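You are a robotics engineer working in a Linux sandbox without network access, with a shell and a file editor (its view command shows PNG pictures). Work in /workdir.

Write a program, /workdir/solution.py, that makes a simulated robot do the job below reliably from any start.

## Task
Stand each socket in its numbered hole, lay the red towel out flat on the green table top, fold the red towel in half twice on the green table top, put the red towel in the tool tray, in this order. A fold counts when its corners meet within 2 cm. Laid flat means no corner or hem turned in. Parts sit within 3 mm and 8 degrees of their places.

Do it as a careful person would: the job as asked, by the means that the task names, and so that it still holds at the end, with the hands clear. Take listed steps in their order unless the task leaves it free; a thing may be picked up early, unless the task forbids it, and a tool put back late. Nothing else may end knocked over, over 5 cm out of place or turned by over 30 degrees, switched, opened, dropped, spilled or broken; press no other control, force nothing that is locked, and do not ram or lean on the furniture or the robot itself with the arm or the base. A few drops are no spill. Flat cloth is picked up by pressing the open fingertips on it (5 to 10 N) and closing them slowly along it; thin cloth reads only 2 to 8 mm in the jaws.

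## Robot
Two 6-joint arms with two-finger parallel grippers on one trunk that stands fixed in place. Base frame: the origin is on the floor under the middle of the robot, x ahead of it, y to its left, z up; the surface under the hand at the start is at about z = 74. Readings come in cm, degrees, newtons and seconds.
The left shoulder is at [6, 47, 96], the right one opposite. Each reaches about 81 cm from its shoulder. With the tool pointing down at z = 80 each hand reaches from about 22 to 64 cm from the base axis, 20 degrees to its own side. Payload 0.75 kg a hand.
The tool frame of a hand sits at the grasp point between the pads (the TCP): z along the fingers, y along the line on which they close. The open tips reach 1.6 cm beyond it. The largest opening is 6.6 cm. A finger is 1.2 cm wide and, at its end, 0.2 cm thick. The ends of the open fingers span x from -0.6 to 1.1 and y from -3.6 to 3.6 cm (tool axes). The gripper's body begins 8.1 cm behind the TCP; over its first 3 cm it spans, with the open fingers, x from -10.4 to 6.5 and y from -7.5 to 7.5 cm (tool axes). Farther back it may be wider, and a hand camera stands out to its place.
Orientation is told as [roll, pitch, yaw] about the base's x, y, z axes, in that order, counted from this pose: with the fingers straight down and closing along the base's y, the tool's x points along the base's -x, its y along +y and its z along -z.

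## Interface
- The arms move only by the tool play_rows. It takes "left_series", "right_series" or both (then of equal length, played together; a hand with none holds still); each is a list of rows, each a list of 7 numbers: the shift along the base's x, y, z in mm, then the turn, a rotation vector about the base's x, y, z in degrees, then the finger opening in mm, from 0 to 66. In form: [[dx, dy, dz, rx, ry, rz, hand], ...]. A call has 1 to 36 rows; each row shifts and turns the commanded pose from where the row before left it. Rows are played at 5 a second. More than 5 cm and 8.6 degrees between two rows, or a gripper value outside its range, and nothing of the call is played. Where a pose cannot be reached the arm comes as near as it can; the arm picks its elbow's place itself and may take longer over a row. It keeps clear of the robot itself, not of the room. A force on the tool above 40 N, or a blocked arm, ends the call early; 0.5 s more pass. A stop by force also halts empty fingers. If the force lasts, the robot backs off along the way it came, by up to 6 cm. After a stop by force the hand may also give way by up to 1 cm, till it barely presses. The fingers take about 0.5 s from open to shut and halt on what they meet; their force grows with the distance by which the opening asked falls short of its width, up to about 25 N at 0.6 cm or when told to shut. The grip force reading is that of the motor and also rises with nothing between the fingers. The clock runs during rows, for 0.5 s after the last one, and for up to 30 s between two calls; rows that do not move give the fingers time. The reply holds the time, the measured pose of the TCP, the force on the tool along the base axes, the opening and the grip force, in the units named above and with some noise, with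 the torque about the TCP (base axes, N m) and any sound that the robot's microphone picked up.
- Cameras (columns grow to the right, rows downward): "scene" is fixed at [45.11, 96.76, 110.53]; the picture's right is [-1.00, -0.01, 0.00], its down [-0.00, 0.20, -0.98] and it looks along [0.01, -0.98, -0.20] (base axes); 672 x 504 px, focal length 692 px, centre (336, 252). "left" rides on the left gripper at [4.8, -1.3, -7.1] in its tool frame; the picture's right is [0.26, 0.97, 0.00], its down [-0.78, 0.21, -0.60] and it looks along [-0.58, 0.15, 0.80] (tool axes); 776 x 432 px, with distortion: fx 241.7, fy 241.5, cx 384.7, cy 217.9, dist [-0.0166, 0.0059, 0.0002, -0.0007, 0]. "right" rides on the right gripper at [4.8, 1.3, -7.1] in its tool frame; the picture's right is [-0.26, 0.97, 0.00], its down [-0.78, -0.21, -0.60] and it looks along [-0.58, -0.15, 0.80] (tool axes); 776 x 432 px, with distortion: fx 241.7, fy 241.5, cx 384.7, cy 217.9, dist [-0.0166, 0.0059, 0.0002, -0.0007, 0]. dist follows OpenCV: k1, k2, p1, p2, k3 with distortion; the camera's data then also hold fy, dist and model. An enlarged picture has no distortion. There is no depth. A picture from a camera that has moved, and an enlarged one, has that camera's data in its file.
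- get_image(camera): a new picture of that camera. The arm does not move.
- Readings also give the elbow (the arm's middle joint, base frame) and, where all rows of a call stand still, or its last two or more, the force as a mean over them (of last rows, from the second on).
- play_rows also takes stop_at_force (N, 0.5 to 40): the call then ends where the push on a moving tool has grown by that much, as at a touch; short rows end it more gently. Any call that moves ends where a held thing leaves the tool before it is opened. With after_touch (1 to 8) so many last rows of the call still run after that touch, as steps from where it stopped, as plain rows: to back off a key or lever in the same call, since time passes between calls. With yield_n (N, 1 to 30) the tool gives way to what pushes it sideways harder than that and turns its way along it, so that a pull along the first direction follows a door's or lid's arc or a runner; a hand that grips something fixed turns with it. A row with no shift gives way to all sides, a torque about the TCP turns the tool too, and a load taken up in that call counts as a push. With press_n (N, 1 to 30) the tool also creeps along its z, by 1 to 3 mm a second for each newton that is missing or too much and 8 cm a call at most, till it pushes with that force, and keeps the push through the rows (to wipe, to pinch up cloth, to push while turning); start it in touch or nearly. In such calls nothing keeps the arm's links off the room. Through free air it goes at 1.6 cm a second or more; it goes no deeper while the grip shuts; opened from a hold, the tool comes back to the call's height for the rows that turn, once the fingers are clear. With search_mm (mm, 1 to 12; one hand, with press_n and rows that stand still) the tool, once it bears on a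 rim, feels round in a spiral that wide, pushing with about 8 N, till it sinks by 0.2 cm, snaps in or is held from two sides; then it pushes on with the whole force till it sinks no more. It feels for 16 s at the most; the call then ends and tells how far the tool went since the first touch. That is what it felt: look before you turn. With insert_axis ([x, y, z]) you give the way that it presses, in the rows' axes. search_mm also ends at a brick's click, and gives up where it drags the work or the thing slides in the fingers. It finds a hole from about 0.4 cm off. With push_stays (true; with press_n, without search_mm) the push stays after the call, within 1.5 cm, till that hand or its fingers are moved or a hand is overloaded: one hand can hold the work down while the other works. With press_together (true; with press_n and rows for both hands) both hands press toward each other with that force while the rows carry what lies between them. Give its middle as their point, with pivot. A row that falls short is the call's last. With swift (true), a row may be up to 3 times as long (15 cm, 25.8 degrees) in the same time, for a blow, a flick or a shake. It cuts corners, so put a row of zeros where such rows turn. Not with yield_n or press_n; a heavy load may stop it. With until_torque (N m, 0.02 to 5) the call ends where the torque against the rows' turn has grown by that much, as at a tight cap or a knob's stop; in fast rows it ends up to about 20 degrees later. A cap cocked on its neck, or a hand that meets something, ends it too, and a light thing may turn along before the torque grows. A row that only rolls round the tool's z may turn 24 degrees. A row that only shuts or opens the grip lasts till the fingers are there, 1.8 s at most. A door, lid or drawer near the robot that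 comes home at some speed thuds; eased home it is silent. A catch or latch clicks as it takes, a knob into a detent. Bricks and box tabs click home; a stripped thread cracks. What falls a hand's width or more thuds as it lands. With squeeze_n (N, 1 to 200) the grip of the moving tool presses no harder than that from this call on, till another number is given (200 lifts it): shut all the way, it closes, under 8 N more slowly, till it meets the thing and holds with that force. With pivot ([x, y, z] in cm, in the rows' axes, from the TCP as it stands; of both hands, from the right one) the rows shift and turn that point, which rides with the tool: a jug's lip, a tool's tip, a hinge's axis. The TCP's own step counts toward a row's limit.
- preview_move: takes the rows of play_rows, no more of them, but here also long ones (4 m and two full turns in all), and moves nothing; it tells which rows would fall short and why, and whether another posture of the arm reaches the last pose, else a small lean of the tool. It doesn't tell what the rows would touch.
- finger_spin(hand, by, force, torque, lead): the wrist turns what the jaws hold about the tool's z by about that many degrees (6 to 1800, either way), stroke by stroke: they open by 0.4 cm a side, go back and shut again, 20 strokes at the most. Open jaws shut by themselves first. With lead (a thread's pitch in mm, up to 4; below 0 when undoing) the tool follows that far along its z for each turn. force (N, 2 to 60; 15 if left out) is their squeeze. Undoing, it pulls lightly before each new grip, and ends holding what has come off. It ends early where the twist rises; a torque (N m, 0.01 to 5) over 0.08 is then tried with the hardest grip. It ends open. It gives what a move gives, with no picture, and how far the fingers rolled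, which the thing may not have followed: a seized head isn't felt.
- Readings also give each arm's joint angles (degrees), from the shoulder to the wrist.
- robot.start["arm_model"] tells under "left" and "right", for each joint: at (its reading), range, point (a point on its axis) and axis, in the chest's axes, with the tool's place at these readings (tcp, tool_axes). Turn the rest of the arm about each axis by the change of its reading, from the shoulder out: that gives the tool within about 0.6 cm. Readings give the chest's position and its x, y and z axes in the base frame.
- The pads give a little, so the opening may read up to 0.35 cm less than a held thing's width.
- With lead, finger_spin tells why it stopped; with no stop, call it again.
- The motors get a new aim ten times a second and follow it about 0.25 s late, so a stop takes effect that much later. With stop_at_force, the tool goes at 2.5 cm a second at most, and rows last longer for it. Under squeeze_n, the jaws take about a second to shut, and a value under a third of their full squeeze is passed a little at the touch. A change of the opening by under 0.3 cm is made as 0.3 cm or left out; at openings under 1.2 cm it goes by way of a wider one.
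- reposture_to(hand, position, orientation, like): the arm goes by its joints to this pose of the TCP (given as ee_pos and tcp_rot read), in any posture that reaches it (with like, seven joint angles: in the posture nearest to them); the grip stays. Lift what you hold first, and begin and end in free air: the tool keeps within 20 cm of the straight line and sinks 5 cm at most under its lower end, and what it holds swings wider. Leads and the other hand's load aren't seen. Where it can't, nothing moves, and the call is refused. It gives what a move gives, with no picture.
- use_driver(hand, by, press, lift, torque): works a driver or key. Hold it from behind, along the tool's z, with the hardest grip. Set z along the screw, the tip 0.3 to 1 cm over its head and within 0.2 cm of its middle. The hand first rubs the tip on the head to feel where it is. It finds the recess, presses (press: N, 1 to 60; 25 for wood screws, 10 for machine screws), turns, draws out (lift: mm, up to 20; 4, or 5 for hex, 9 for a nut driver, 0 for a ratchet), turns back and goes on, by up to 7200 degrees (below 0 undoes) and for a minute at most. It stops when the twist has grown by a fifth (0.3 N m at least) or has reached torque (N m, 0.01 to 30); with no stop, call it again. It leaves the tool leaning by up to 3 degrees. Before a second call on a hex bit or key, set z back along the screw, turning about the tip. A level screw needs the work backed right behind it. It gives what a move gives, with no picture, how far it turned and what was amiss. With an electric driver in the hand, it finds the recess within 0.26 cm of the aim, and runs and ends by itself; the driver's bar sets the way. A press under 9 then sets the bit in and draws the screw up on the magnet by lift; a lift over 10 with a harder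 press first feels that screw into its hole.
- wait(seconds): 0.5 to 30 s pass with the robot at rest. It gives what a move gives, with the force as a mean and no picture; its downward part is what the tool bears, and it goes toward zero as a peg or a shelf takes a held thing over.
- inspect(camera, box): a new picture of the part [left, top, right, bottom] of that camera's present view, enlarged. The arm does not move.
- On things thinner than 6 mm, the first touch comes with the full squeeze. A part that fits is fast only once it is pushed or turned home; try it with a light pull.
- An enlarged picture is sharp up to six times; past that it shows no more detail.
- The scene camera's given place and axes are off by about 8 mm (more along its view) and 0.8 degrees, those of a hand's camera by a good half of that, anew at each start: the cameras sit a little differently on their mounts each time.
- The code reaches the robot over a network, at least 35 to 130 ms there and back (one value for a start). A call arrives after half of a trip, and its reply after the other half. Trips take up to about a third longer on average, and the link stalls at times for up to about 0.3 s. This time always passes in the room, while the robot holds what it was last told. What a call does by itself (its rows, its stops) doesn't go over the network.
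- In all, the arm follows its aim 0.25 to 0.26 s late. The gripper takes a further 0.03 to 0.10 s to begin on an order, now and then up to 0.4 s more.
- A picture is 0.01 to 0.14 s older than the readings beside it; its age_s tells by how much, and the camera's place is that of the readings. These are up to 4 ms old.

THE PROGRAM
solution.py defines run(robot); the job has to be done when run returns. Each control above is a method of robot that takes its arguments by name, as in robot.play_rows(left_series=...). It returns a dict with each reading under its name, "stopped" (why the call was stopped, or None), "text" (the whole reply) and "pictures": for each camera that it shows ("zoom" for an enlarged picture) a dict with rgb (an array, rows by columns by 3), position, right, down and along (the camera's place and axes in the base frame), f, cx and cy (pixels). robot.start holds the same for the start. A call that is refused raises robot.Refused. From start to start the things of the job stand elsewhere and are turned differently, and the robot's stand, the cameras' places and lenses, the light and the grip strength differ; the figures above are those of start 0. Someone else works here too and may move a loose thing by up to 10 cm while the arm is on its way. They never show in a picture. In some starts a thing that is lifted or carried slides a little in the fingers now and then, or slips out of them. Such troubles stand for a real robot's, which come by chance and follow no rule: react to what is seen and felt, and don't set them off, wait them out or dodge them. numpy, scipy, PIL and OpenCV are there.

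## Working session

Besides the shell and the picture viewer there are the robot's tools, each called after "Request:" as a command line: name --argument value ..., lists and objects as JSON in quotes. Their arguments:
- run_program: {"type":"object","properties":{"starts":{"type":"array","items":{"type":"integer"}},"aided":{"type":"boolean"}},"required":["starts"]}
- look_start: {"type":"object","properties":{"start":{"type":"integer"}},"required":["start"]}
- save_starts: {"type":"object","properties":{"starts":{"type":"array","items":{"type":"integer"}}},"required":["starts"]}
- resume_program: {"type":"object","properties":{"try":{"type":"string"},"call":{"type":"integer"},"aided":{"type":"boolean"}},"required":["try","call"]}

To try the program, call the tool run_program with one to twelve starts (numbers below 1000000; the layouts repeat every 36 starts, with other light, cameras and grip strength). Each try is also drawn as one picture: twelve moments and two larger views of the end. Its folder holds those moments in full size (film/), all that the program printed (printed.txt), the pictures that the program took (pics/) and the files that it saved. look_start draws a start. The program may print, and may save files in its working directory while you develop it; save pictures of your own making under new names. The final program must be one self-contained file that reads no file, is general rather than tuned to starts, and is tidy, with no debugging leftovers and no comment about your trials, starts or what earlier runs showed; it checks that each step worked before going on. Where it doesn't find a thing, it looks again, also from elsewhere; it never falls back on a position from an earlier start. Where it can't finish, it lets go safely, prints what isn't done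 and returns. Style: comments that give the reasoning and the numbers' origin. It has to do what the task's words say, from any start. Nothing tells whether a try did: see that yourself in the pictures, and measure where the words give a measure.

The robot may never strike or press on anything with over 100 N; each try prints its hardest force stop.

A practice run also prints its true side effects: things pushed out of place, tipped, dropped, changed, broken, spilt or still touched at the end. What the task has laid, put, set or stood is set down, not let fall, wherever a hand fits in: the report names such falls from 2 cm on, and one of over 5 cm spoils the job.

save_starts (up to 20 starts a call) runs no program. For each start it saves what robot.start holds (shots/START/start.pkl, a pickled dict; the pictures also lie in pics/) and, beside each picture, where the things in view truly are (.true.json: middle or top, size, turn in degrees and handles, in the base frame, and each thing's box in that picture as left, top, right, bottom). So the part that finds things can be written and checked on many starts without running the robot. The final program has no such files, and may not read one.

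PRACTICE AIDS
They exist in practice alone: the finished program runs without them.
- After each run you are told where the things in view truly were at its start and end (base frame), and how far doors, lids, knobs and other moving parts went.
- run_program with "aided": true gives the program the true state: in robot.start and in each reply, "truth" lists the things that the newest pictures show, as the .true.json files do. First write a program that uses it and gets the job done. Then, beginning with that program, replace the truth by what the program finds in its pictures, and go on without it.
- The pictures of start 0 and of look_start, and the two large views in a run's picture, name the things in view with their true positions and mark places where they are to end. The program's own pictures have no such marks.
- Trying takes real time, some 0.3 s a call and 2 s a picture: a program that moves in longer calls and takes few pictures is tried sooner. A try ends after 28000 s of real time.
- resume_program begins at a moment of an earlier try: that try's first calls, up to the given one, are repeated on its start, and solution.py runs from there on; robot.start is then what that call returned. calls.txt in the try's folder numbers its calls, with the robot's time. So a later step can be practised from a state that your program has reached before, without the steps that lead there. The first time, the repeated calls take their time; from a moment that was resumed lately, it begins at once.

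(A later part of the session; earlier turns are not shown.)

```bash
cd /workdir/dev && wc -l p*.py && cat p1_core.py
```

```text
   558 p1_core.py
   348 p2_vision.py
   602 p3_sockets.py
   587 p3_sockets_028.py
   598 p3_sockets_036.py
   602 p3_sockets_042.py
   826 p4_towel.py
   790 p4_towel_028.py
   817 p4_towel_036.py
   822 p4_towel_042.py
    50 p5_main.py
  6600 total
"""Sockets into their block; then the towel: laid flat, folded twice and put in the tray.

Lengths are in cm in the base frame and angles in radians, unless a name says otherwise.
"""
import itertools

import cv2
import numpy as np
from scipy import ndimage, optimize
from scipy.spatial.transform import Rotation

TABLE = 74.0                  # height of the table top (robot description)
UP = np.array([0.0, 0.0, 1.0])
DEG = np.pi / 180
FULL_OPEN = 6.6               # largest opening of the jaws
TIP = 1.6                     # the fingertips reach this far beyond the TCP


class Trouble(Exception):
    """A step cannot be done; the message says which."""


# ---------------------------------------------------------------------------- geometry

def turn(vector):
    """Rotation matrix of a rotation vector."""
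    return cv2.Rodrigues(np.asarray(vector, float))[0]


def turn_of(matrix):
    """Rotation vector of a rotation matrix."""
    return Rotation.from_matrix(matrix).as_rotvec()


def about_y(angle):
    c, s = np.cos(angle), np.sin(angle)
    return np.array([[c, 0, s], [0, 1, 0], [-s, 0, c]])


def about_z(angle):
    c, s = np.cos(angle), np.sin(angle)
    return np.array([[c, -s, 0], [s, c, 0], [0, 0, 1]])


def hand_axes(heading, tilt=0.0):
    """Tool axes with level jaws, the fingers leaning from straight down by tilt toward heading."""
    return about_z(heading) @ about_y(np.pi - tilt)


def wrap(angle):
    return (angle + np.pi) % (2 * np.pi) - np.pi


def norm(vector):
    return np.linalg.norm(vector, axis=-1)


def unit(vector):
    return vector / np.maximum(norm(vector), 1e-9)[..., None]


def direction(angle):
    return np.array([np.cos(angle), np.sin(angle)])


def bearing(vector):
    return np.arctan2(vector[1], vector[0])


def left_of(vector):
    return np.array([-vector[1], vector[0]])


def at_height(points, z):
    """Points of the plan view (x, y), given the height z."""
    points = np.asarray(points, float)[..., :2]
    return np.concatenate([points, np.full(points.shape[:-1] + (1,), z)], -1)


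def between(a, b, share):
    """The pose that lies this share of the way from pose a to pose b; a pose is (place, axes)."""
    return a[0] + share * (b[0] - a[0]), turn(share * turn_of(b[1] @ a[1].T)) @ a[1]


# ---------------------------------------------------------------------------- arms

# Link lengths and the crank in the upper arm, from the joint points of arm_model.
UPPER_ARM, FOREARM, HAND, CRANK = 30.585, 30.0, 19.97, 11.23 * DEG
MOVING_JOINTS = [0, 1, 3, 4, 5, 6]      # the third of the seven joints that are read is a dummy
# Half the dead band of each joint: a joint that turns back stands still until its aim has moved
# by twice this. Measured by stepping the tool to and fro and comparing aim and reading.
DEAD_BAND = np.array([0.12, 0.5, 0.45, 0.05, 0.12, 0.05]) * DEG
# To lift the arm, the shoulder needs this much more for each cm that the hand is out.
LIFT_BAND = np.array([0, 0.03, 0, 0, 0, 0]) * DEG
# Corners of the hand in the tool's axes, from the robot description: the bases of the fingers,
# the bracket on its back, the camera, and the wrist.
HAND_CORNERS = np.array([[x, side * y, z] for side in (-1, 1) for x, y, z in (
    (-1.5, 7.0, -8.1), (1.5, 7.0, -8.1), (-1.5, 7.0, -11.1), (1.5, 7.0, -11.1), (-10.4, 2.5, -8.1),
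    (-10.4, 2.5, -13.0), (6.5, 3.5, -7.0), (6.5, 3.5, -11.1), (4.0, 4.0, -22.0), (-4.0, 4.0, -22.0))])
# The same parts as balls of 4 cm radius, for keeping the two hands apart.
HAND_BALLS = np.array([[0, 0, -1], [0, 3.5, -9.5], [0, -3.5, -9.5], [-7, 0, -10.5], [3, 0, -9], [0, 0, -15], [0, 0, -20]])


def hand_points(pose, opening):
    """Points that mark out the hand, on lines from its two fingertips (which come first) to its corners."""
    tips = np.array([[0, side * opening / 2, TIP] for side in (-1, 1)] * 10)
    return pose[0] + np.linspace(tips, HAND_CORNERS, 6).reshape(-1, 3) @ pose[1].T


class Arm:
    """Kinematics of one arm. Its joint readings are off by constant angles, and its camera sits
    a little off its given place; calibrate() finds both, and all poses here are true ones."""

    def __init__(self, name, start):
        model = start["arm_model"][name]
        self.name = name
        self.side = 1 if name == "left" else -1
        self.shoulder = np.array(model["point"][1]) + start["chest position"]
        self.range = np.array(model["range"])[MOVING_JOINTS] * DEG
        # The left arm counts its three rolling joints the other way round.
        self.signs = np.array([-self.side, 1, 1, -self.side, 1, -self.side])
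        self.read = np.array(model["at"])[MOVING_JOINTS] * DEG * self.signs
        place, axes = self.forward(self.read)
        picture = start["pictures"][name]
        self.given_mount = (axes.T @ (picture["position"] - place), axes.T @ picture_axes(picture))
        self.balance = colour_balance(picture["rgb"])
        self.errors = np.zeros(12)      # joint offsets, then shift and turn of the camera
        self.lead = np.zeros(6)         # how far each joint's aim is ahead of the joint
        self.asked = FULL_OPEN
        self.opening = start[name + "_opening"]
        self.squeeze = 0.0
        self.force = np.zeros(3)  # dev

    def forward(self, q):
        upper, fore = q[1] + CRANK, q[1] + q[2]
        out = UPPER_ARM * np.sin(upper) + FOREARM * np.sin(fore)
        up = UPPER_ARM * np.cos(upper) + FOREARM * np.cos(fore)
        axes = about_z(q[0]) @ about_y(fore) @ about_z(q[3]) @ about_y(q[4]) @ about_z(q[5])
        wrist = self.shoulder + [out * np.cos(q[0]), out * np.sin(q[0]), up]
        return wrist + HAND * axes[:, 2], axes

    def inverse(self, pose, near=None):
        """Joint angles with the elbow up; a pose out of reach gives a straight elbow."""
        place, axes = pose
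        wrist = place - HAND * axes[:, 2] - self.shoulder
        span = norm(wrist)
        bend = np.arccos(np.clip((span ** 2 - UPPER_ARM ** 2 - FOREARM ** 2)
                                 / (2 * UPPER_ARM * FOREARM), -1, 1))
        upper = (np.arctan2(np.hypot(wrist[0], wrist[1]), wrist[2])
                 - np.arctan2(FOREARM * np.sin(bend), UPPER_ARM + FOREARM * np.cos(bend)))
        waist = bearing(wrist)
        m = (about_z(waist) @ about_y(upper + bend)).T @ axes
        q = np.array([waist, upper - CRANK, bend + CRANK, np.arctan2(m[1, 2], m[0, 2]),
                      np.arccos(np.clip(m[2, 2], -1, 1)), np.arctan2(m[2, 1], -m[2, 0])])
        if near is None:
            return q
        # The wrist has a second, flipped posture; an arm under way stays in the nearer one.
        flipped = q * [1, 1, 1, 1, -1, 1] + [0, 0, 0, np.pi, 0, np.pi]
        return near + min(wrap(q - near), wrap(flipped - near), key=norm)

    def margin(self, pose):
        """The angle by which the joints stay inside their useful ranges at this pose. The elbow
        keeps 14 degrees off straight and the wrist 15, as small steps need large turns there."""
        q = self.inverse(pose) - self.errors[:6]
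        low, high = self.range.T.copy()
        low[2], low[4] = CRANK + 14 * DEG, 15 * DEG
        low[3], high[3] = -100 * DEG, 100 * DEG
        return min((q - low).min(), (high - q).min()) - 2 * DEG

    def pose(self):
        return self.forward(self.read + self.errors[:6])

    def tip(self):
        place, axes = self.pose()
        return place + TIP * axes[:, 2]

    def camera(self, read, errors=None):
        errors = self.errors if errors is None else errors
        place, axes = self.forward(read + errors[:6])
        shift, mount = self.given_mount
        return place + axes @ (shift + errors[6:9]), axes @ turn(errors[9:]) @ mount

    def radial(self, point):
        """The heading from the shoulder to a point."""
        return bearing(np.asarray(point)[:2] - self.shoulder[:2])

    def within_band(self, lead, joints):
        out = norm(self.forward(joints)[0][:2] - self.shoulder[:2])
        return np.clip(lead, -DEAD_BAND - LIFT_BAND * out, DEAD_BAND)

    def take(self, reply, aim=None):
        """Note a reply's readings. aim: the last row's joint angles and their lead."""
        name = self.name
        axes = Rotation.from_euler("xyz", reply[name + "_tcp_rot"], degrees=True).as_matrix()
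        coarse = np.array(reply[name + "_joint angles"])[MOVING_JOINTS] * DEG * self.signs
        fine = self.inverse((np.array(reply[name + "_ee_pos"]), axes @ hand_axes(0)), coarse)
        # The pose is read more finely than the joints, but fixes them badly near a singularity.
        read = fine if np.abs(fine - coarse).max() < 0.4 * DEG else coarse
        joints, lead = aim or (self.read, self.lead)
        # A joint that has followed its aim is at the edge of its band, wherever it came to rest.
        followed = (read - self.read) * np.sign(lead) > 0.15 * DEG
        lead = np.where(followed & (np.abs(lead) >= DEAD_BAND), lead, joints + lead - read)
        if "commanded pose is now the measured one" in (reply.get("stopped") or ""):
            lead = np.zeros(6)
        self.lead, self.read = self.within_band(lead, read), read
        self.opening, self.squeeze = reply[name + "_opening"], reply[name + "_gripper_force"]
        self.force = np.array(reply[name + "_wrist_force"])  # dev

    def rows(self, poses):
        """Rows that lead through these poses, each joint's aim led across its dead band."""
        path = [self.read]
        for pose in poses:
            path.append(self.inverse(pose, path[-1] + self.errors[:6]) - self.errors[:6])
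        # A joint is worth leading across its band only where it has a tenth of a degree to go.
        moving = np.ptp(path, axis=0) > 0.1 * DEG
        lead, rows = self.lead, []
        before = self.forward(self.read + lead)
        for joints, goal in zip(path, path[1:]):
            lead = self.within_band(lead + 20 * moving * (goal - joints), goal)
            after = self.forward(goal + lead)
            rows.append((np.r_[10 * (after[0] - before[0]), turn_of(after[1] @ before[1].T) / DEG], (goal, lead)))
            before = after
        return rows

    def steered(self, point, target, axes):
        """The pose near axes that takes a point of the hand (in the tool's axes) to target with
        the elbow still. In a short way down the elbow hardly turns, so its dead band would show in
        full as a side step; the wrist, with half the band and half the lever, stands in for it."""
        joints = self.read + self.errors[:6]

        def pose(steps):
            return self.forward(joints + np.insert(steps, 2, 0))

        def misfit(steps):
            place, turned = pose(steps)
            return np.r_[(place + turned @ point - target) / 0.01, turn_of(turned @ axes.T) / DEG]

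        return pose(optimize.least_squares(misfit, np.zeros(5)).x)

    def dipped(self, pose, depth):
        """The pose that lies depth lower by a turn of the shoulder alone."""
        return self.forward(self.inverse(pose) + [0, depth / norm(pose[0][:2] - self.shoulder[:2]), 0, 0, 0, 0])

    def by_joints(self, goal):
        """Waypoints to a pose on which every joint turns evenly, so that the wrist is never straight."""
        start = self.pose()
        poses = map(self.forward, np.linspace(self.inverse(start), self.inverse(goal), 5)[1:])
        return [(at_height(place, max(place[2], min(start[0][2], goal[0][2]))), axes) for place, axes in poses]


class Rig:
    """The robot: moves, grips and pictures, all in true poses."""

    def __init__(self, robot):
        self.robot = robot
        self.left, self.right = Arm("left", robot.start), Arm("right", robot.start)
        self.arms = (self.left, self.right)
        self.wall = -np.inf             # y of the wall at the table's right end, once it is seen
        self.front = None               # x of the table's near edge, likewise

    def wall_gap(self, pose):
        return (pose[0] + HAND_CORNERS @ pose[1].T)[:, 1].min() - self.wall

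    def fits(self, arm, *poses):
        """How freely an arm takes these poses: its least margin, where a cm beyond the first to
        the wall counts like 5 degrees in a joint. Below zero it cannot take them."""
        return min(min(arm.margin(pose), (self.wall_gap(pose) - 1) * 5 * DEG) for pose in poses)

    @staticmethod
    def hand_gap(left, right):
        a, b = (place + HAND_BALLS @ axes.T for place, axes in (left, right))
        return norm(a[:, None] - b).min() - 8

    def way(self, start, goal, height):
        """Waypoints that rise to height, cross over, keeping off the wall, and come down."""
        ends = [(at_height(place, max(place[2], height)), axes) for place, axes in (start, goal)]
        across = [between(*ends, share) for share in np.linspace(0, 1, 7)]
        across[1:-1] = [(place + [0, max(0, 1.5 - self.wall_gap((place, axes))), 0], axes) for place, axes in across[1:-1]]
        return across + [goal]

    def travel(self, arm, goal, height=84.0, **options):
        return self.go(arm, *self.way(arm.pose(), goal, height), **options)

    def play(self, rows, openings, **options):
        """Play rows ({arm: [(step, aim), ...]}) with an opening for each; True if none stopped."""
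        count = len(next(iter(rows.values())))
        for first in range(0, count, 36):
            part = slice(first, first + 36)
            series = {arm.name + "_series": [[*map(float, step), 10 * float(opening)] for
                                             (step, _), opening in zip(rows[arm][part], openings[arm][part])]
                      for arm in rows}
            reply = self.robot.play_rows(**series, **options)
            for arm in self.arms:
                arm.take(reply, rows[arm][part][-1][1] if arm in rows else None)
            for arm in rows:
                arm.asked = openings[arm][part][-1]
            if reply["stopped"]:
                return False
        return True

    def move(self, paths, speed=16.0, openings=None, rest=0, **options):
        """Move arms together along their waypoints ({arm: [pose, ...]}, equally many), at up to
        speed (cm/s), easing in and out; then stand for rest rows."""
        paths = {arm: [arm.pose()] + list(path) for arm, path in paths.items()}
        # Legs are timed by the slower hand; 30 degrees a second stays inside a row's limit.
        legs = np.max([[max(norm(b[0] - a[0]) / speed, norm(turn_of(b[1] @ a[1].T)) / (30 * DEG))
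                        for a, b in zip(path, path[1:])] for path in paths.values()], axis=0)
        marks = np.r_[0, np.cumsum(legs + 1e-6)]
        count = int(np.ceil(marks[-1] * 5))
        pace = np.ones(1) if count <= 1 else np.r_[0.5, np.ones(count - 1), 0.35]
        where = np.interp(np.cumsum(pace) / pace.sum() * marks[-1], marks, np.arange(len(marks)))
        where = np.r_[where, np.full(rest, where[-1])]
        legs = np.minimum(where.astype(int), len(marks) - 2)
        rows = {arm: arm.rows([between(path[i], path[i + 1], w - i) for i, w in zip(legs, where)])
                for arm, path in paths.items()}
        rows = within_row_limits(rows)
        count = len(next(iter(rows.values())))
        openings = {arm: [(openings or {}).get(arm, arm.asked)] * count for arm in paths}
        return self.play(rows, openings, **options)

    def go(self, arm, *path, opening=None, **options):
        return self.move({arm: path}, openings=None if opening is None else {arm: opening}, **options)

    def settle(self, goals, within=0.15, tries=3):
        """Correct what friction left of the last move, until each TCP is at its goal."""
        for _ in range(tries):
            off = {arm: [goal] for arm, goal in goals.items() if norm(arm.pose()[0] - goal[0]) > within}
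            if not off:
                return True
            self.move(off, speed=5)
        return all(norm(arm.pose()[0] - goal[0]) <= 2 * within for arm, goal in goals.items())

    def jaws(self, openings, **options):
        """Stand still and take the jaws through these openings ({arm: [cm, ...]})."""
        rows = {arm: [(np.zeros(6), None)] * len(steps) for arm, steps in openings.items()}
        return self.play(rows, openings, **options)

    def unwind(self, arm, pose):
        """If an arm's wrist has flipped over, go to a pose in the usual posture."""
        if abs(arm.read[3]) > 120 * DEG or arm.read[4] < 0:
            joints = arm.inverse(pose) - arm.errors[:6]
            place, axes = arm.forward(joints)
            reply = self.robot.reposture_to(
                hand=arm.name, position=place.tolist(), like=np.insert(joints * arm.signs / DEG, 2, 0).tolist(),
                orientation=Rotation.from_matrix(axes @ hand_axes(0).T).as_euler("xyz", degrees=True).tolist())
            for each in self.arms:
                each.take(reply)

    def look(self, arm):
        return View(self.robot.get_image(camera=arm.name)["pictures"][arm.name], arm)


def within_row_limits(rows):
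    """Split the rows that would pass the limit of 5 cm and 8.6 degrees."""
    split = {arm: [] for arm in rows}
    for group in zip(*rows.values()):
        parts = 1 + int(max(max(norm(step[:3]) / 49, norm(step[3:]) / 8.5) for step, _ in group))
        for arm, (step, aim) in zip(rows, group):
            split[arm] += [(step / parts, aim)] * parts
    return split


# ---------------------------------------------------------------------------- pictures

def picture_axes(picture):
    u, _, vt = np.linalg.svd(np.array([picture["right"], picture["down"], picture["along"]]).T)
    return u @ vt


def hsv(rgb):
    """Hue in degrees (-180 to 180, red at 0), saturation and brightness (0 to 1)."""
    smooth = cv2.GaussianBlur(rgb.astype(np.float32) / 255, (0, 0), 0.7)
    hue, saturation, value = cv2.split(cv2.cvtColor(smooth, cv2.COLOR_RGB2HSV))
    return np.where(hue > 180, hue - 360, hue), saturation, value


def colour_balance(rgb):
    """Gains that undo a camera's colour cast, by giving the table top one fixed green."""
    hue, saturation, value = hsv(rgb)
    table = (hue > 75) & (saturation > 0.2) & (value > 0.15)
    if table.mean() < 0.01:
        return np.ones(3)
    return np.array([0.70, 1.0, 0.76]) / np.median(rgb[table] / np.maximum(rgb[table][:, 1:2], 1), axis=0)


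class Plan:
    """A grid over the table, onto which pictures are redrawn as if seen from straight above.
    Rows run along x and columns along y."""

    def __init__(self, low, high, cell):
        self.low, self.cell = np.array(low, float), cell
        self.points = np.stack(np.meshgrid(np.arange(low[0], high[0], cell),
                                           np.arange(low[1], high[1], cell), indexing="ij"), -1)

    @classmethod
    def around(cls, centre, radius, cell):
        return cls(np.asarray(centre)[:2] - radius, np.asarray(centre)[:2] + radius, cell)

    def place(self, row_column):
        return self.low + self.cell * np.asarray(row_column, float)

    def sample(self, image, points):
        index = (np.asarray(points)[..., :2] - self.low) / self.cell
        return ndimage.map_coordinates(image.astype(np.float32), np.moveaxis(index, -1, 0), order=1)


class View:
    """A hand camera's picture. It keeps the joint readings, so its pose follows the calibration."""

    def __init__(self, picture, arm):
        self.arm, self.rgb, self.opening = arm, picture["rgb"], arm.opening
        self.focal = np.array([picture["f"], picture.get("fy", picture["f"])])
        self.centre = np.array([picture["cx"], picture["cy"]])
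        self.dist = np.array(picture.get("dist", np.zeros(5)), float)
        self.read = arm.read

    def pose(self):
        return self.arm.camera(self.read)

    def pixels(self, points):
        """Where points appear; those behind the camera are put far outside the picture."""
        place, axes = self.pose()
        local = (points - place) @ axes
        depth = np.maximum(local[..., 2], 1e-3)
        x, y = local[..., 0] / depth, local[..., 1] / depth
        r2 = np.minimum(x * x + y * y, 6)
        k1, k2, p1, p2, k3 = self.dist
        gain = 1 + r2 * (k1 + r2 * (k2 + r2 * k3))
        bent = np.stack([x * gain + 2 * p1 * x * y + p2 * (r2 + 2 * x * x),
                         y * gain + 2 * p2 * x * y + p1 * (r2 + 2 * y * y)], -1)
        return np.where(local[..., 2:] > 0.5, bent * self.focal + self.centre, -1e4)

    def sights(self, pixels):
        """Lines of sight through pixels, in the camera's axes, with depth 1."""
        matrix = np.array([[self.focal[0], 0, self.centre[0]], [0, self.focal[1], self.centre[1]], [0, 0, 1]])
        flat = cv2.undistortPoints(np.array(pixels, float).reshape(-1, 1, 2), matrix, self.dist)
        return at_height(flat.reshape(-1, 2), 1.0)

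    def from_above(self, plan, z, image=None):
        """The picture (or an image of its size) redrawn on the level z."""
        pixels = self.pixels(at_height(plan.points, z)).astype(np.float32)
        return cv2.remap(self.rgb if image is None else image, pixels, None, cv2.INTER_LINEAR)

    def sees(self, plan, z, slant):
        """Which points of a plan lie no farther out than slant times the camera's height over z."""
        camera = self.pose()[0]
        return norm(plan.points - camera[:2]) < slant * (camera[2] - z)

    def colours(self):
        return hsv(self.rgb * self.arm.balance)

    def green(self):
        hue, saturation, value = self.colours()
        return ((hue > 75) | (hue < -175)) & (saturation > 0.16) & (value > 0.07)

    def red(self):
        hue, saturation, value = self.colours()
        return (hue > -25) & (hue < 17) & (saturation > 0.35) & (value > 0.06)


def disc(radius):
    size = 2 * int(round(radius)) + 1
    return cv2.getStructuringElement(cv2.MORPH_ELLIPSE, (size, size))


# ---------------------------------------------------------------------------- calibration

def table_marks(view):
    """Stains of the table top in a view: their places, lines of sight and SIFT descriptors."""
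    camera = view.pose()[0]
    # Beyond 2.4 times the camera's height (25 degrees above the table) the stains smear.
    reach = min(2.4 * (camera[2] - TABLE), 50)
    plan = Plan.around(camera, reach, 0.15)
    green = view.from_above(plan, TABLE, view.green().astype(np.uint8))
    green = cv2.morphologyEx(green, cv2.MORPH_CLOSE, disc(3)) & (norm(plan.points - camera[:2]) < reach)
    green = cv2.erode(green, disc(4))
    weight = green.astype(np.float32)
    light = np.log(view.from_above(plan, TABLE)[..., 1].astype(np.float32) + 5)
    # Taking out the local mean takes out shadows and the exposure.
    light -= cv2.blur(light * weight, (35, 35)) / (cv2.blur(weight, (35, 35)) + 1e-3)
    image = np.clip(128 + 400 * light * weight, 0, 255).astype(np.uint8)
    keys, descriptors = cv2.SIFT_create(1200, contrastThreshold=0.02).detectAndCompute(image, green)
    if len(keys) < 12:
        return None
    places = plan.place([key.pt[::-1] for key in keys])
    return places, view.sights(view.pixels(at_height(places, TABLE))), descriptors


def shared_marks(a, b):
    """Lines of sight of up to 60 stains that two views both show."""
    pairs = np.array([(m.queryIdx, m.trainIdx) for m, n in cv2.BFMatcher().knnMatch(a[2], b[2], k=2)
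                      if m.distance < 0.8 * n.distance]).reshape(-1, 2)
    # 6 degrees of error in both views part a stain's two places by less than 14 cm.
    pairs = pairs[norm(a[0][pairs[:, 0]] - b[0][pairs[:, 1]]) < 14]
    if len(pairs) < 12:
        return None
    _, good = cv2.findHomography(a[0][pairs[:, 0]], b[0][pairs[:, 1]], cv2.RANSAC, 0.25)
    if good is None or good.sum() < 12:
        return None
    pairs = pairs[good.ravel() > 0]
    pairs = pairs[np.linspace(0, len(pairs) - 1, min(60, len(pairs))).astype(int)]
    return a[1][pairs[:, 0]], b[1][pairs[:, 1]]


class Calibration:
    """Finds both arms' errors: with the right ones, every stain of the table top lies at one and
    the same place in all pictures that show it."""

    # Expected sizes of the errors, from the robot description: joints, camera shift, camera turn.
    SPREAD = np.tile([3 * DEG] * 6 + [0.6] * 3 + [0.5 * DEG] * 3, 2)

    def __init__(self, rig):
        self.arms, self.views, self.marks, self.links = rig.arms, [], [], []
        self.doubt = np.diag(self.SPREAD ** 2)

    def add(self, view):
        marks = table_marks(view)
        if marks is None:
            return
        for other, known in enumerate(self.marks):
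            shared = shared_marks(marks, known)
            if shared is not None:
                self.links.append((len(self.views), other, *shared))
        self.views.append(view)
        self.marks.append(marks)

    def misfit(self, errors):
        """In pixels, how far each stain seen in one view falls from where the other view has it."""
        own = dict(zip(self.arms, errors.reshape(2, 12)))
        poses = [view.arm.camera(view.read, own[view.arm]) for view in self.views]
        misses = []
        for i, j, a, b in self.links:
            for (p, axes), (q, other_axes), here, there in ((poses[i], poses[j], a, b), (poses[j], poses[i], b, a)):
                rays = here @ axes.T
                local = (p + rays * (TABLE - p[2]) / rays[:, 2:] - q) @ other_axes
                misses.append(local[:, :2] / local[:, 2:] - there[:, :2])
        return np.concatenate(misses) * self.views[0].focal[0]

    def solve(self):
        """Gauss-Newton steps that trust large misses less and less; gives the median miss."""
        if not self.links:
            return np.inf
        errors = np.concatenate([arm.errors for arm in self.arms])
        for _ in range(10):
            miss = self.misfit(errors)
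            scale = max(1.0, 2 * np.median(norm(miss)))
            weight = np.repeat(1 / (1 + (norm(miss) / scale) ** 2), 2)
            slopes = np.array([(self.misfit(errors + step) - miss).ravel() / 1e-3
                               for step in np.diag(1e-3 * self.SPREAD)])
            normal = (slopes * weight) @ slopes.T + np.eye(24)
            step = np.linalg.solve(normal, slopes @ (weight * miss.ravel()) + errors / self.SPREAD)
            errors = errors - step * self.SPREAD
            if np.abs(step).max() < 0.01:
                break
        for arm, own in zip(self.arms, errors.reshape(2, 12)):
            arm.errors = own
        self.doubt = np.linalg.inv(normal) * np.outer(self.SPREAD, self.SPREAD)
        return np.median(norm(self.misfit(errors)))
```

View /workdir/start0/pics/000_scene.png

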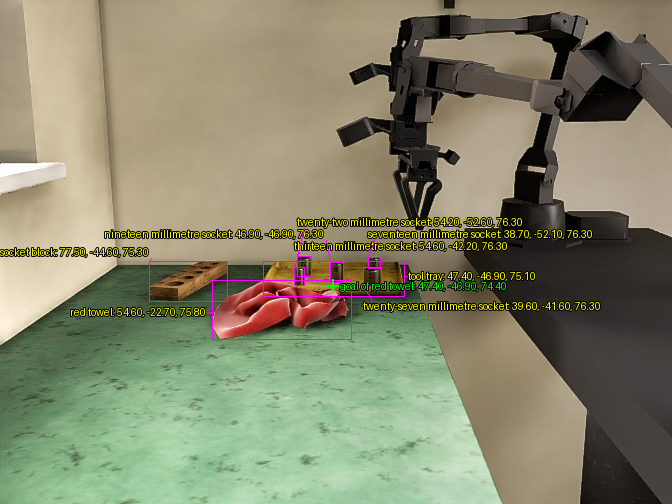

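```bash
cd /workdir/dev && sed -n 1,470p p4_towel.py
```

```text
from p3_sockets import *  # dev


# ---------------------------------------------------------------------------- seeing the towel

CLOTH = TABLE + 0.15                # the top of one flat layer
FLAT = np.array([29.3, 39.3])       # depth and width of the flat towel's outline, measured in pictures
CLOTH_PLAN = Plan((20, -64), (90, 46), 0.15)


def cloth_and_bare(view):
    """Which cells of the plan a view shows red, and which it shows as table, tray or block."""
    free, (hue, saturation, value) = unhidden(view), view.colours()
    other = view.green() | ((hue > 24) & (saturation > 0.4) & (value > 0.15))
    return [(view.from_above(CLOTH_PLAN, CLOTH, np.float32(mask & free)) > 0.5) & view.sees(CLOTH_PLAN, TABLE, 1.6)
            for mask in (view.red(), other)]


def blurred(image, weight, cells):
    """An image's local mean over the cells that have weight."""
    weight = np.float32(weight)
    return cv2.GaussianBlur(image * weight, (0, 0), cells) / (cv2.GaussianBlur(weight, (0, 0), cells) + 1e-6)


def quadrilateral(line):
    """The corners where the four straight sides of a line meet, as [left, right][near, far]."""
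    corners = cv2.boxPoints(cv2.minAreaRect(line.astype(np.float32))).astype(float)
    for within in (3.0, 1.2, 0.8):
        sides = []
        for a, b in zip(corners, np.roll(corners, -1, 0)):
            along, off = own(np.r_[(a + b) / 2, bearing(b - a)], line).T
            points = line[(np.abs(off) < within) & (np.abs(along) < 0.42 * norm(b - a))]
            fit = cv2.fitLine(np.float32(points if len(points) > 8 else [a, b]), cv2.DIST_L1, 0, 0.01, 0.01).ravel()
            sides.append(np.r_[left_of(fit[:2]), -left_of(fit[:2]) @ fit[2:]])
        meets = np.cross(np.roll(sides, 1, 0), sides)
        corners = meets[:, :2] / (meets[:, 2:] + 1e-9)
    return np.array([side[np.argsort(side[:, 0])] for side in corners[np.argsort(-corners[:, 1])].reshape(2, 2, 2)])


class Tip:
    """A point of the outline that sticks out; oddness tells how unlike a free corner it looks."""

    def __init__(self, index, place, inward, oddness):
        self.index, self.place, self.inward, self.oddness = index, place, inward, oddness


class Outline:
    """The towel as it lies, or the part of it in a region of the plan. It covers what no view shows bare."""

    STEP = 0.25     # between the points of the line

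    def __init__(self, views, region=True):
        plan = CLOTH_PLAN
        red, bare = zip(*map(cloth_and_bare, views))
        cloth = np.any(red, 0) & ~np.any(bare, 0) & region
        cloth = cv2.morphologyEx(np.uint8(cloth), cv2.MORPH_CLOSE, disc(2))
        contour = max(cv2.findContours(cloth, cv2.RETR_EXTERNAL, cv2.CHAIN_APPROX_NONE)[0], key=cv2.contourArea, default=None)
        self.area = 0 if contour is None else cv2.contourArea(contour) * plan.cell ** 2
        if self.area < 60:      # a third of the tightest heap
            raise Trouble("the towel was not found")
        self.mask = cv2.drawContours(np.zeros_like(cloth), [contour], -1, 1, -1)
        self.middle = plan.points[self.mask > 0].mean(0)
        line = ndimage.gaussian_filter1d(plan.place(contour[:, 0, ::-1]), 1.0, axis=0, mode="wrap")
        line = np.r_[line, line[:1]]
        length = np.r_[0, np.cumsum(norm(np.diff(line, axis=0)))]
        self.line = np.stack([np.interp(np.arange(0, length[-1], self.STEP), length, each) for each in line.T], -1)
        self.corners = quadrilateral(self.line)
        outward, leftward = self.corners[:, 1] - self.corners[:, 0], self.corners[0] - self.corners[1]
        self.depths, self.widths = norm(outward), norm(leftward)
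        self.outward, self.leftward = unit(outward.sum(0)), unit(leftward.sum(0))
        self.dent = norm(self.corners[:, :, None] - self.line).min(-1).max()
        self.ripple = self.shading(views, red)

    def shading(self, views, reds):
        """How much the brightness varies within a cm: by 1% on a flat layer, by 5 to 15% on folds."""
        inside, total, count = cv2.erode(self.mask, disc(3)) > 0, 0, 0
        for view, red in zip(views, reds):
            seen = inside & (cv2.erode(cv2.morphologyEx(np.uint8(red), cv2.MORPH_CLOSE, disc(6)), disc(2)) > 0)
            light = np.log(view.from_above(CLOTH_PLAN, CLOTH).astype(np.float32).sum(2) + 15)
            total, count = total + seen * np.abs(blurred(light, seen, 1.5) - blurred(light, seen, 5)), count + seen
        return blurred(np.float32(total / np.maximum(count, 1)), count > 0, 7)

    def roughness(self, points):
        """About 0 on flat cloth and 2 on a bunch."""
        return np.log(CLOTH_PLAN.sample(self.ripple, points).mean() / 0.015 + 0.2)

    def bends(self, span):
        """At each point of the outline, the inner angle between chords of this length, and the way in."""
        steps = int(span / self.STEP)
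        ahead, behind = (unit(np.roll(self.line, k, 0) - self.line) for k in (-steps, steps))
        angle = (bearing(behind.T) - bearing(ahead.T)) % (2 * np.pi)
        return angle / DEG, direction(bearing(ahead.T) + angle / 2).T

    def tips(self):
        """A free corner is square both close by and farther off, and lies flat."""
        (angle, inward), (wide, _) = self.bends(3.0), self.bends(6.0)
        return [Tip(i, self.line[i], inward[i], (min(abs(angle[i] - 95), 40) + min(abs(wide[i] - 92), 40)) / 40
                    + 0.3 * self.roughness(self.line[i] + np.outer(np.arange(1, 7), inward[i])))
                for i in np.flatnonzero((angle == ndimage.minimum_filter1d(angle, 17, mode="wrap")) & (angle < 150))]

    def promise(self, a, b):
        """How likely two tips are to be the ends of one hem, as log odds: the outline between them
        is then flat, has no kinks and is as long as a side. Fitted to some 3000 pairs of tips."""
        count = len(self.line)
        first, last = min((a.index, b.index), (b.index, a.index), key=lambda ends: (ends[1] - ends[0]) % count)
        arc = (first + np.arange((last - first) % count + 1)) % count
        length, chord = norm(np.diff(self.line[np.r_[arc[::8], last]], axis=0)).sum(), norm(a.place - b.place)
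        kinks = self.bends(3.0)[0][arc[10:-10]] - 180
        odds = (4.5 - a.oddness - b.oddness - 1.2 * self.roughness(self.line[arc]) - 0.4 * min(np.abs(FLAT - 0.8 - length).min(), 5)
                - 0.03 * min(np.abs(kinks).max(), 60) - 0.05 * max(kinks.max() - 40, 0) - 1.5 * max(chord - 41, 0))
        # Only a long hem leaves the towel lying crosswise, where there is room for all of it.
        return odds + np.interp(self.area, [800, 1000], [0, 2]) * (chord > 34)

    def measures(self, depth, width, dent):
        """Whether the outline is a full rectangle, with its sides along x and along y within these limits."""
        return self.dent < dent and all(low < size < high for sizes, (low, high) in
                                        ((self.depths, depth), (self.widths, width)) for size in sizes)

    def is_flat(self, slack=0.4):
        """Square corners show a dent of 0.6 to 0.9, as the picture rounds them. One that is turned in
        by a step of the weave shows 1.3, and a turned hem takes more than 1 off a side."""
        return (self.area > (0.986 - 0.04 * slack) * FLAT.prod()
                and self.measures((28.55 - slack, 31), (38.55 - slack, 41), 0.92 + slack))

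    def is_strip(self, slack=0.0):
        """Layers that miss each other by 2 cm make the outline 1 cm deeper across the fold; along
        it, they make it 1 to 2 cm wider and notch its corners."""
        return self.measures((13.8 - slack, 15.45 + slack), (38.2 - 2 * slack, 40.35 + slack), 1.3 + slack)

    def is_quarter(self, slack=0.0):
        """Likewise for the second fold, whose bend takes up 0.2 of the width."""
        return self.measures((13.3 - slack, 16.2 + slack), (18.2 - slack, 20.5 + slack), 1.5 + slack)

    def is_doubled(self):
        """A neat rectangle of little more than half the towel's area has two layers or more."""
        return (0.92 * self.depths.mean() * self.widths.mean() < self.area < 0.58 * FLAT.prod()
                and max(self.dent, np.ptp(self.depths), np.ptp(self.widths)) < 2.5)

    def side(self, facing):
        """The two ends and the outward normal of the side that faces most nearly this way."""
        sides = [(self.corners[:, 1], self.outward), (self.corners[:, 0], -self.outward),
                 (self.corners[0], self.leftward), (self.corners[1], -self.leftward)]
        return max(sides, key=lambda side: side[1] @ facing)

    def has_moved(self, view):
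        """Whether a later view shows bare table well inside the outline."""
        return (cloth_and_bare(view)[1] & (cv2.erode(self.mask, disc(6)) > 0)).sum() * CLOTH_PLAN.cell ** 2 > 6


# ---------------------------------------------------------------------------- grips on cloth

MIDDLE = 1.0                # y on which the towel is worked, clear of the tray and the block
HAND_GAP = 3.5              # the robot itself stops hands that are within 1.3 by hand_gap()
# How wide the jaws start: at a corner as wide as they can, which holds best. The cloth bends
# in steps of about 2.1, so for a fold they start just wide enough for a ridge of one step a side.
CORNER_PINCH, FOLD_PINCH = 6.3, 5.0
# Bites at an edge: the jaws' opening, their roll, and how far inside the edge they meet. The inner
# finger stands on the cloth, so level jaws catch the uppermost hem alone. Rolled by a little more
# than four layers are thick, the outer finger reaches the table and turns all hems up.
ONE_HEM = (4.8, 0.0, 4.0)
TWO_HEMS = ((4.2, 6 * DEG, 3.35, 9.0), (4.2, 10 * DEG, 3.35, 4.0), (3.6, 12 * DEG, 2.8, 8.0))
FOUR_HEMS = ((5.6, 6 * DEG, 4.7, 8.0), (4.2, 7 * DEG, 3.35, 9.0), (4.9, 7 * DEG, 4.05, 8.0))
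STRIP = 7.0                 # y of the once folded towel's middle: the left hand then reaches both its ends
BODY = 15.0                 # the x up to which the robot's own body stops a hand near the table
HOLDS = 0.1                 # one layer reads 0.17 in the jaws, and none reads 0
FIRM = 15.0                 # N; the full squeeze reads 20 to 33


def tipped(tip, axes):
    """The pose that has the fingertips at tip."""
    return tip - TIP * axes[:, 2], axes


def shifted(pose, shift):
    return pose[0] + shift, pose[1]


def reaching(arm, tip, heading, tilt):
    """A pose in free air with the fingertips at tip. The hand has this heading and tilt, and then
    leans away from the shoulder, or swings toward the arm's own line, as little as it must."""
    tip = np.array(tip, float)
    radial = arm.radial(tip)
    out, poses = at_height(left_of(direction(radial)), 0), []
    for lean, swing in sorted(itertools.product(np.arange(-30, 71, 2.5) * DEG, np.arange(0, 61, 15) * DEG),
                              key=lambda turns: abs(turns[0]) + 1.5 * turns[1]):
        poses.append(tipped(tip, turn(-lean * out) @ hand_axes(heading + swing * np.sign(wrap(radial - heading)), tilt)))
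        if arm.margin(poses[-1]) > 3 * DEG:
            return poses[-1]
    return max(poses, key=arm.margin)


def reaching_look(arm, place, roll):
    """A pose for looking down from a place, leaning out as little as it must."""
    poses = [looking(arm, place, tilt, roll) for tilt in range(-5, 65, 5)]
    return next((pose for pose in poses if arm.margin(pose) > 8 * DEG), poses[-1])


class Grip:
    """A pinch, the fingertips width apart either side of place. gather is the way that the hand goes
    as the jaws close: the finger toward the towel's bulk then stands still. roll lowers the other one."""

    def __init__(self, arm, place, heading, tilt, width, gather, roll=0.0, cost=0.0):
        self.arm, self.place, self.heading, self.tilt = arm, place, heading, tilt
        self.width, self.gather, self.roll, self.cost = width, gather, roll, cost

    def way(self):
        """The way in space that the hand goes as the jaws close, with the lower fingertip on the table."""
        return at_height(self.gather, -np.sin(self.roll) * self.width / 2)

    def pose(self, height, gathered=0.0):
        """The pose with the lower fingertip at this height."""
        axes = turn(self.roll * np.cross(at_height(unit(self.gather), 0), UP)) @ hand_axes(self.heading, self.tilt)
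        return tipped(at_height(self.place, TABLE + height - self.way()[2]) + gathered * self.way(), axes)

    def margin(self):
        return min(self.arm.margin(self.pose(*at)) for at in ((-1.8, 0), (-1.8, 1), (4, 1)))

    def holding_at(self, place, height, spin=0.0):
        return reaching(self.arm, at_height(place, TABLE + height), self.heading + spin, self.tilt)

    def turned(self, spin):
        return Grip(self.arm, self.place, self.heading + spin, self.tilt, self.width, about_z(spin)[:2, :2] @ self.gather)

    def undoing(self, place):
        """The grip that undoes this one at a place. It starts a little toward the bulk, which lays
        the corner outward, and is tilted, or else swung, as little as the reach needs."""
        radial, grips = self.arm.radial(place), []
        for share, tilt in itertools.product(np.linspace(1, 0, 9), sorted(np.arange(0, 36, 5) * DEG, key=lambda t: abs(t - self.tilt))):
            heading = radial + share * wrap(self.heading - radial)
            grips.append(Grip(self.arm, place + 0.6 * self.gather, heading, tilt, self.width, -1.9 * self.gather))
            if grips[-1].margin() > 0:
                return grips[-1]
        return max(grips, key=Grip.margin)


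class Hands:
    """Pinching, carrying and laying cloth, with one hand or both."""

    def __init__(self, rig, tray, block):
        self.rig, self.tray, self.block = rig, tray, block

    # ------------------------------------------------------------ choosing grips

    def unobstructed(self, grip):
        """Whether a grip keeps off the table's edge, the robot's body, the wall, the tray's rim and the block."""
        points = hand_points(grip.pose(0), grip.width)
        near = ((np.abs(beyond(self.tray, TRAY_SIZE, points)) < 1.5) & (points[:, 2] < TRAY_RIM + 1)
                | (beyond(self.block, BLOCK_SIZE, points) < 1.5) & (points[:, 2] < BLOCK_TOP + SOCKET_HEIGHT))
        return (points[:2, 0].min() > self.rig.front + 0.5 and points[:, 0].min() > BODY
                and self.rig.wall_gap(grip.pose(0)) > 1 and not near.any())

    def grips_at(self, arm, place, across, width, gather=0.0, roll=0.0, cost=0.0, least_tilt=0.0):
        """The grips that an arm can take at a place, closing along the angle across; the best come first."""
        found = []
        for side in (-1, 1):
            swing = wrap(across + side * np.pi / 2 - arm.radial(place))
            for tilt in np.arange(least_tilt, 36 * DEG, 5 * DEG) if abs(swing) < 120 * DEG else ():
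                grip = Grip(arm, place, arm.radial(place) + swing, tilt, width, gather * direction(across),
                            roll, cost + 0.5 * tilt + 0.2 * abs(swing))
                if grip.margin() > 0 and self.unobstructed(grip):
                    found.append(grip)
                    break
        return sorted(found, key=lambda grip: grip.cost)

    def corner_grips(self, arm, tip, least_tilt=0.0):
        """Grips with the outer finger just inside a corner, best closing along its diagonal: a ridge
        along a hem would tuck the whole hem in."""
        found = []
        for off in np.arange(-45, 46, 15) * DEG:
            across = bearing(tip.inward) + off
            place = tip.place + 1.7 * tip.inward + CORNER_PINCH / 2 * direction(across)
            found += self.grips_at(arm, place, across, CORNER_PINCH, CORNER_PINCH / 2, cost=2 * abs(off), least_tilt=least_tilt)
        return sorted(found, key=lambda grip: grip.cost)

    def edge_grips(self, arm, edge, normal, width, roll, depth):
        """The best grip, if any, whose outer finger starts 0.7 off an edge and meets the other one depth inside it."""
        inset = width / 2 * np.cos(roll) - 0.7
        return self.grips_at(arm, edge - inset * normal, bearing(-normal), width, depth - inset, roll)[:1]

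    def pair(self, choices, end):
        """The best two grips that the hands can take together, carry side by side and undo at x = end,
        keeping apart. choices(arm, least_tilt) gives a hand's grips; tilting parts the hands' backs."""
        rig = self.rig
        pairs = [two for tilt in (0, 20 * DEG, 30 * DEG) for two in itertools.product(*[choices(arm, tilt) for arm in rig.arms])]
        for a, b in sorted(pairs, key=lambda two: two[0].cost + two[1].cost):
            line = a.place + a.gather - b.place - b.gather
            spin, half = wrap(np.pi / 2 - bearing(line)), max(norm(line) - 1, 16) / 2
            side_by_side = [(grip.turned(spin), MIDDLE + grip.arm.side * half) for grip in (a, b)]

            def key_poses():
                yield [grip.pose(0, 1) for grip in (a, b)]
                yield from zip(*[grip.arm.by_joints(grip.pose(6)) for grip in (a, b)])
                for x, height in ((rig.front - 3, 20), (45, 20), (65, 25), (end, 3)):
                    yield [grip.holding_at((x, y), height) for grip, y in side_by_side]
                yield [grip.undoing(np.array([end, y])).pose(0) for grip, y in side_by_side]

            if (all(-150 * DEG < grip.arm.side * grip.heading < 70 * DEG for grip, _ in side_by_side)
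                    and all(rig.hand_gap(*two) > HAND_GAP for two in key_poses())):
                return [a, b]
        return None

    # ------------------------------------------------------------ taking hold and letting go

    def holding(self, grips):
        return all(grip.arm.opening > HOLDS for grip in grips)

    def hover(self, grips, outline):
        """Bring the open hands over their grips; True if the towel still lies as it did."""
        rig, arms = self.rig, [grip.arm for grip in grips]
        ways = {arm: arm.by_joints(looking(arm, (36, 32 * arm.side, 100))) for arm in rig.arms}
        ways.update({grip.arm: grip.arm.by_joints(grip.holding_at(grip.place, 9)) for grip in grips})
        rig.move(ways, speed=20, openings={grip.arm: grip.width for grip in grips}, rest=1)
        there = all(norm(grip.arm.tip()[:2] - grip.place) < 2.5 for grip in grips)
        moved = any(outline.has_moved(rig.look(arm)) for arm in arms)
        if moved or not there: note('HOVER', there, moved)  # dev
        return there and not moved

    def press_down(self, grips, force):
        """Press the fingertips on the table; gives how far each hand is held back. The shoulder is a
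        spring, of 19000 / reach^2 N for each cm. It alone is aimed lower, so the jaws stay level."""
        depths = {grip.arm: force * norm(grip.place - grip.arm.shoulder[:2]) ** 2 / 19000 for grip in grips}
        self.rig.move({grip.arm: [grip.arm.dipped(grip.pose(0.2 + 0.8 * np.sin(grip.tilt)), depths[grip.arm])] for grip in grips},
                      speed=3, rest=1)
        return depths

    def ease_off(self, depths, height):
        """Take the pressure off, and rise by height."""
        self.rig.move({arm: [shifted(arm.dipped(arm.pose(), -depth), height * UP)] for arm, depth in depths.items()}, speed=5)

    def slide_jaws(self, grips, openings):
        """Take the jaws through openings, while the hands go their gathering way in step with them."""
        shares = np.abs(np.subtract(openings, grips[0].arm.asked)) / grips[0].width
        self.rig.play({grip.arm: grip.arm.rows([shifted(grip.arm.pose(), share * grip.way()) for share in shares])
                       for grip in grips}, {grip.arm: openings for grip in grips})

    def pinch(self, grips, force):
        """Press the open fingertips on the cloth and close them along it; True if all hold."""
        rig = self.rig
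        rig.move({grip.arm: [grip.pose(3)] for grip in grips}, speed=8)
        rig.move({grip.arm: [grip.pose(1.2)] for grip in grips}, speed=5)
        depths = self.press_down(grips, force)
        for grip in grips:  # dev
            grip.log = dict(arm=grip.arm.name, call=CLOCK[1], tilt=round(grip.tilt / DEG), short=depths[grip.arm], off=grip.arm.tip() - at_height(grip.place, TABLE), heading=grip.heading, place=grip.place, before=tw(None), press=force, gather=grip.gather)  # dev
        self.slide_jaws(grips, [*np.linspace(grips[0].width, 1.4, 7)[1:], 0.0, 0.0])
        for grip in grips: grip.log.update(shut=grip.arm.opening, shuttip=grip.arm.tip(), shutc=tw(None))  # dev
        self.ease_off(depths, 0.3)
        for grip in grips: grip.log.update(tries=[(grip.arm.opening, grip.arm.squeeze)], eased=grip.arm.tip())  # dev
        # Jaws that the table's friction has halted keep a weak squeeze until they are told to shut anew.
        for slack in (0.1, 0.4, 0.4):
            weak = [grip.arm for grip in grips if grip.arm.squeeze < FIRM and self.holding([grip])]
            if weak:
                rig.jaws({arm: [max(arm.opening + slack, 0.35), 0.0, 0.0] for arm in weak})
                for grip in grips: grip.arm in weak and grip.log['tries'].append((grip.arm.opening, grip.arm.squeeze))  # dev
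        for grip in grips: grip.log.update(lifted=grip.arm.opening, corners=tw(None))  # dev
        note('pinch', *[(g.log['arm'], int(g.heading / DEG), g.log['tilt'], g.log['shut'], g.log['lifted'], g.arm.squeeze) for g in grips], force, *[g.log['tries'] for g in grips]); tw('pinched')  # dev
        for grip in grips: keep('grip' + grip.arm.name, grip.log)  # dev
        return self.holding(grips)

    def unpinch(self, grips):
        """Undo the pinches: press on the table and open the jaws along it, which draws each ridge flat."""
        grips = [grip.undoing(grip.arm.tip()[:2]) for grip in grips]
        self.rig.move({grip.arm: [grip.pose(0.8)] for grip in grips}, speed=5)
        depths = self.press_down(grips, 4.0)
        tw('pressed')  # dev
        self.slide_jaws(grips, [*np.linspace(1.0, grips[0].width, 6), grips[0].width])
        tw('opened')  # dev
        self.ease_off(depths, 4)
        self.lift_off(grips)

    def let_go(self, grips):
        """Open the jaws where they are: a fold's ridge is to stay."""
        self.rig.jaws({grip.arm: [2.0, 4.0] for grip in grips})
        self.rig.move({grip.arm: [shifted(grip.arm.pose(), 4 * UP)] for grip in grips}, speed=5)
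        self.lift_off(grips)

    def lift_off(self, grips):
        tw('left')  # dev
        self.rig.move({grip.arm: [grip.holding_at(grip.arm.tip(), 12)] for grip in grips}, speed=15)

    def give_up(self, grips):
        """Lower whatever the hands still hold to the table, well inside its edge, and let go."""
        rig, held = self.rig, [grip for grip in grips if self.holding([grip])]
        low = max(grip.arm.tip()[2] for grip in grips) < TABLE + 8
        if len(held) == 1 and not low:
            return self.trail(held[0])
        if held and not low:
            self.carry(held, [[grip.holding_at((np.clip(grip.arm.tip()[0], rig.front + 14, 54), grip.arm.tip()[1]), height)
                               for height in (8, 2.5)] for grip in held], speed=10)
        if held:
            self.unpinch(held)
        self.lift_off(grips)

    # ------------------------------------------------------------ carrying and laying

    def carry(self, grips, ways, **options):
        """Take the grips along their ways ([pose, ...] for each); True if the towel came along."""
        return self.rig.move({grip.arm: way for grip, way in zip(grips, ways)}, **options) and self.holding(grips)

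    def lay(self, grips, ends, toward, stops):
        """Take the grips through stops, each a way short of their ends and a height."""
        def through(stops, **options):
            return self.carry(grips, [[grip.holding_at(end - short * toward, height) for short, height in stops]
                                      for grip, end in zip(grips, ends)], **options)

        # The hands' lean changes along the way, so it is worked out anew for every 5 cm.
        way = np.concatenate([np.linspace(a, b, 2 + int(norm(np.subtract(b, a)) / 5))[1:] for a, b in zip(stops, stops[1:-1])])
        held = through(stops[:1], speed=12, rest=3)
        tw('hanging')  # dev
        held = held and through(way, speed=9) and through(stops[-1:], speed=4)
        tw('down')  # dev
        return held

    def drag_over_edge(self, grips, ends, hanging, height):
        """Let the cloth hang down past the table's near edge and drag it up over that edge: its hem
        never has to land on end, and what still hangs keeps the rest taut."""
        run = np.mean(ends, 0)[0] - self.rig.front + 3.5
        return self.lay(grips, ends, np.array([1, 0]),
                        [(run, hanging + 2.5), (run, hanging - 5), (run - 5, hanging - 6), (2, height + 1.2), (0, height)])

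    def touch_down(self, grips, ends, toward, hanging, run, height):
        """Land the hem at a flat angle, so that it trails, and lay the rest behind the hands. Where the
        run is shorter than the cloth, a step back half way takes up the rest in a soft pleat."""
        pleat = max(hanging + 4 - run, 0) / 2
        half = (run - 7 - pleat) / 2
        return self.lay(grips, ends, toward,
                        [(run, hanging + 2), (run - 7, hanging - 2.5), (half, (hanging + pleat) / 2),
                         (half + pleat, (hanging - pleat) / 2), (2, height + 1.2), (0, height)])

    def trail(self, grip):
        """Let the towel hang from one hand and draw it out across the table, so that its corners part."""
        arm, other = grip.arm, next(arm for arm in self.rig.arms if arm is not grip.arm)
        note('TRAIL', arm.name)  # dev
        self.rig.go(other, *other.by_joints(looking(other, (36, 38 * other.side, 104))), speed=20, opening=FULL_OPEN)
        grip = grip.turned(wrap(-0.25 * np.pi * arm.side - grip.heading))
        self.carry([grip], [[grip.holding_at(arm.tip(), 30)]], speed=14)
        if self.lay([grip], [np.array([43, MIDDLE + 22 * arm.side])], np.array([0, arm.side]), [(30, 32), (2, 4), (0, 2.5)]):
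            self.unpinch([grip])
        else:
            self.let_go([grip])

    def stretch(self, grips):
        """Part the hands until the cloth between them holds them back, then slacken it; gives their distance.
        Free arms keep step within 0.2; a lag of 0.8 is about 3 N."""
        rig, lag, width = self.rig, 0, 0

        def part(by):
            before = norm(rig.left.tip() - rig.right.tip())
            rig.move({arm: [shifted(arm.pose(), [0, arm.side * by / 2, 0])] for arm in rig.arms}, speed=4, rest=1)
            return before, norm(rig.left.tip() - rig.right.tip())

        while lag < 0.8 and width < 46 and self.holding(grips):
            before, width = part(2.0)
            lag = max(lag + 1.9 - (width - before), 0)
        return part(-lag - 1.0)[1]


# ---------------------------------------------------------------------------- the towel

class Towel(Hands):
    """Lays the towel flat, folds it twice and puts it in the tray."""

    def __init__(self, rig, tray, block):
        super().__init__(rig, tray, block)
        self.outline = None
        self.missed = np.zeros((0, 2))      # tips at which a pinch has failed since the towel last moved
        self.drags = 0                      # one-handed drags in a row
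        self.turned = 0.0                   # by how much the spreadings have turned the towel
        self.uses = np.zeros(4)             # how much each hem has been held of late
        self.taut = False                   # whether the last spreading ended with a drag over the table's edge
        self.peels = 0                      # tries at opening a folded towel
```

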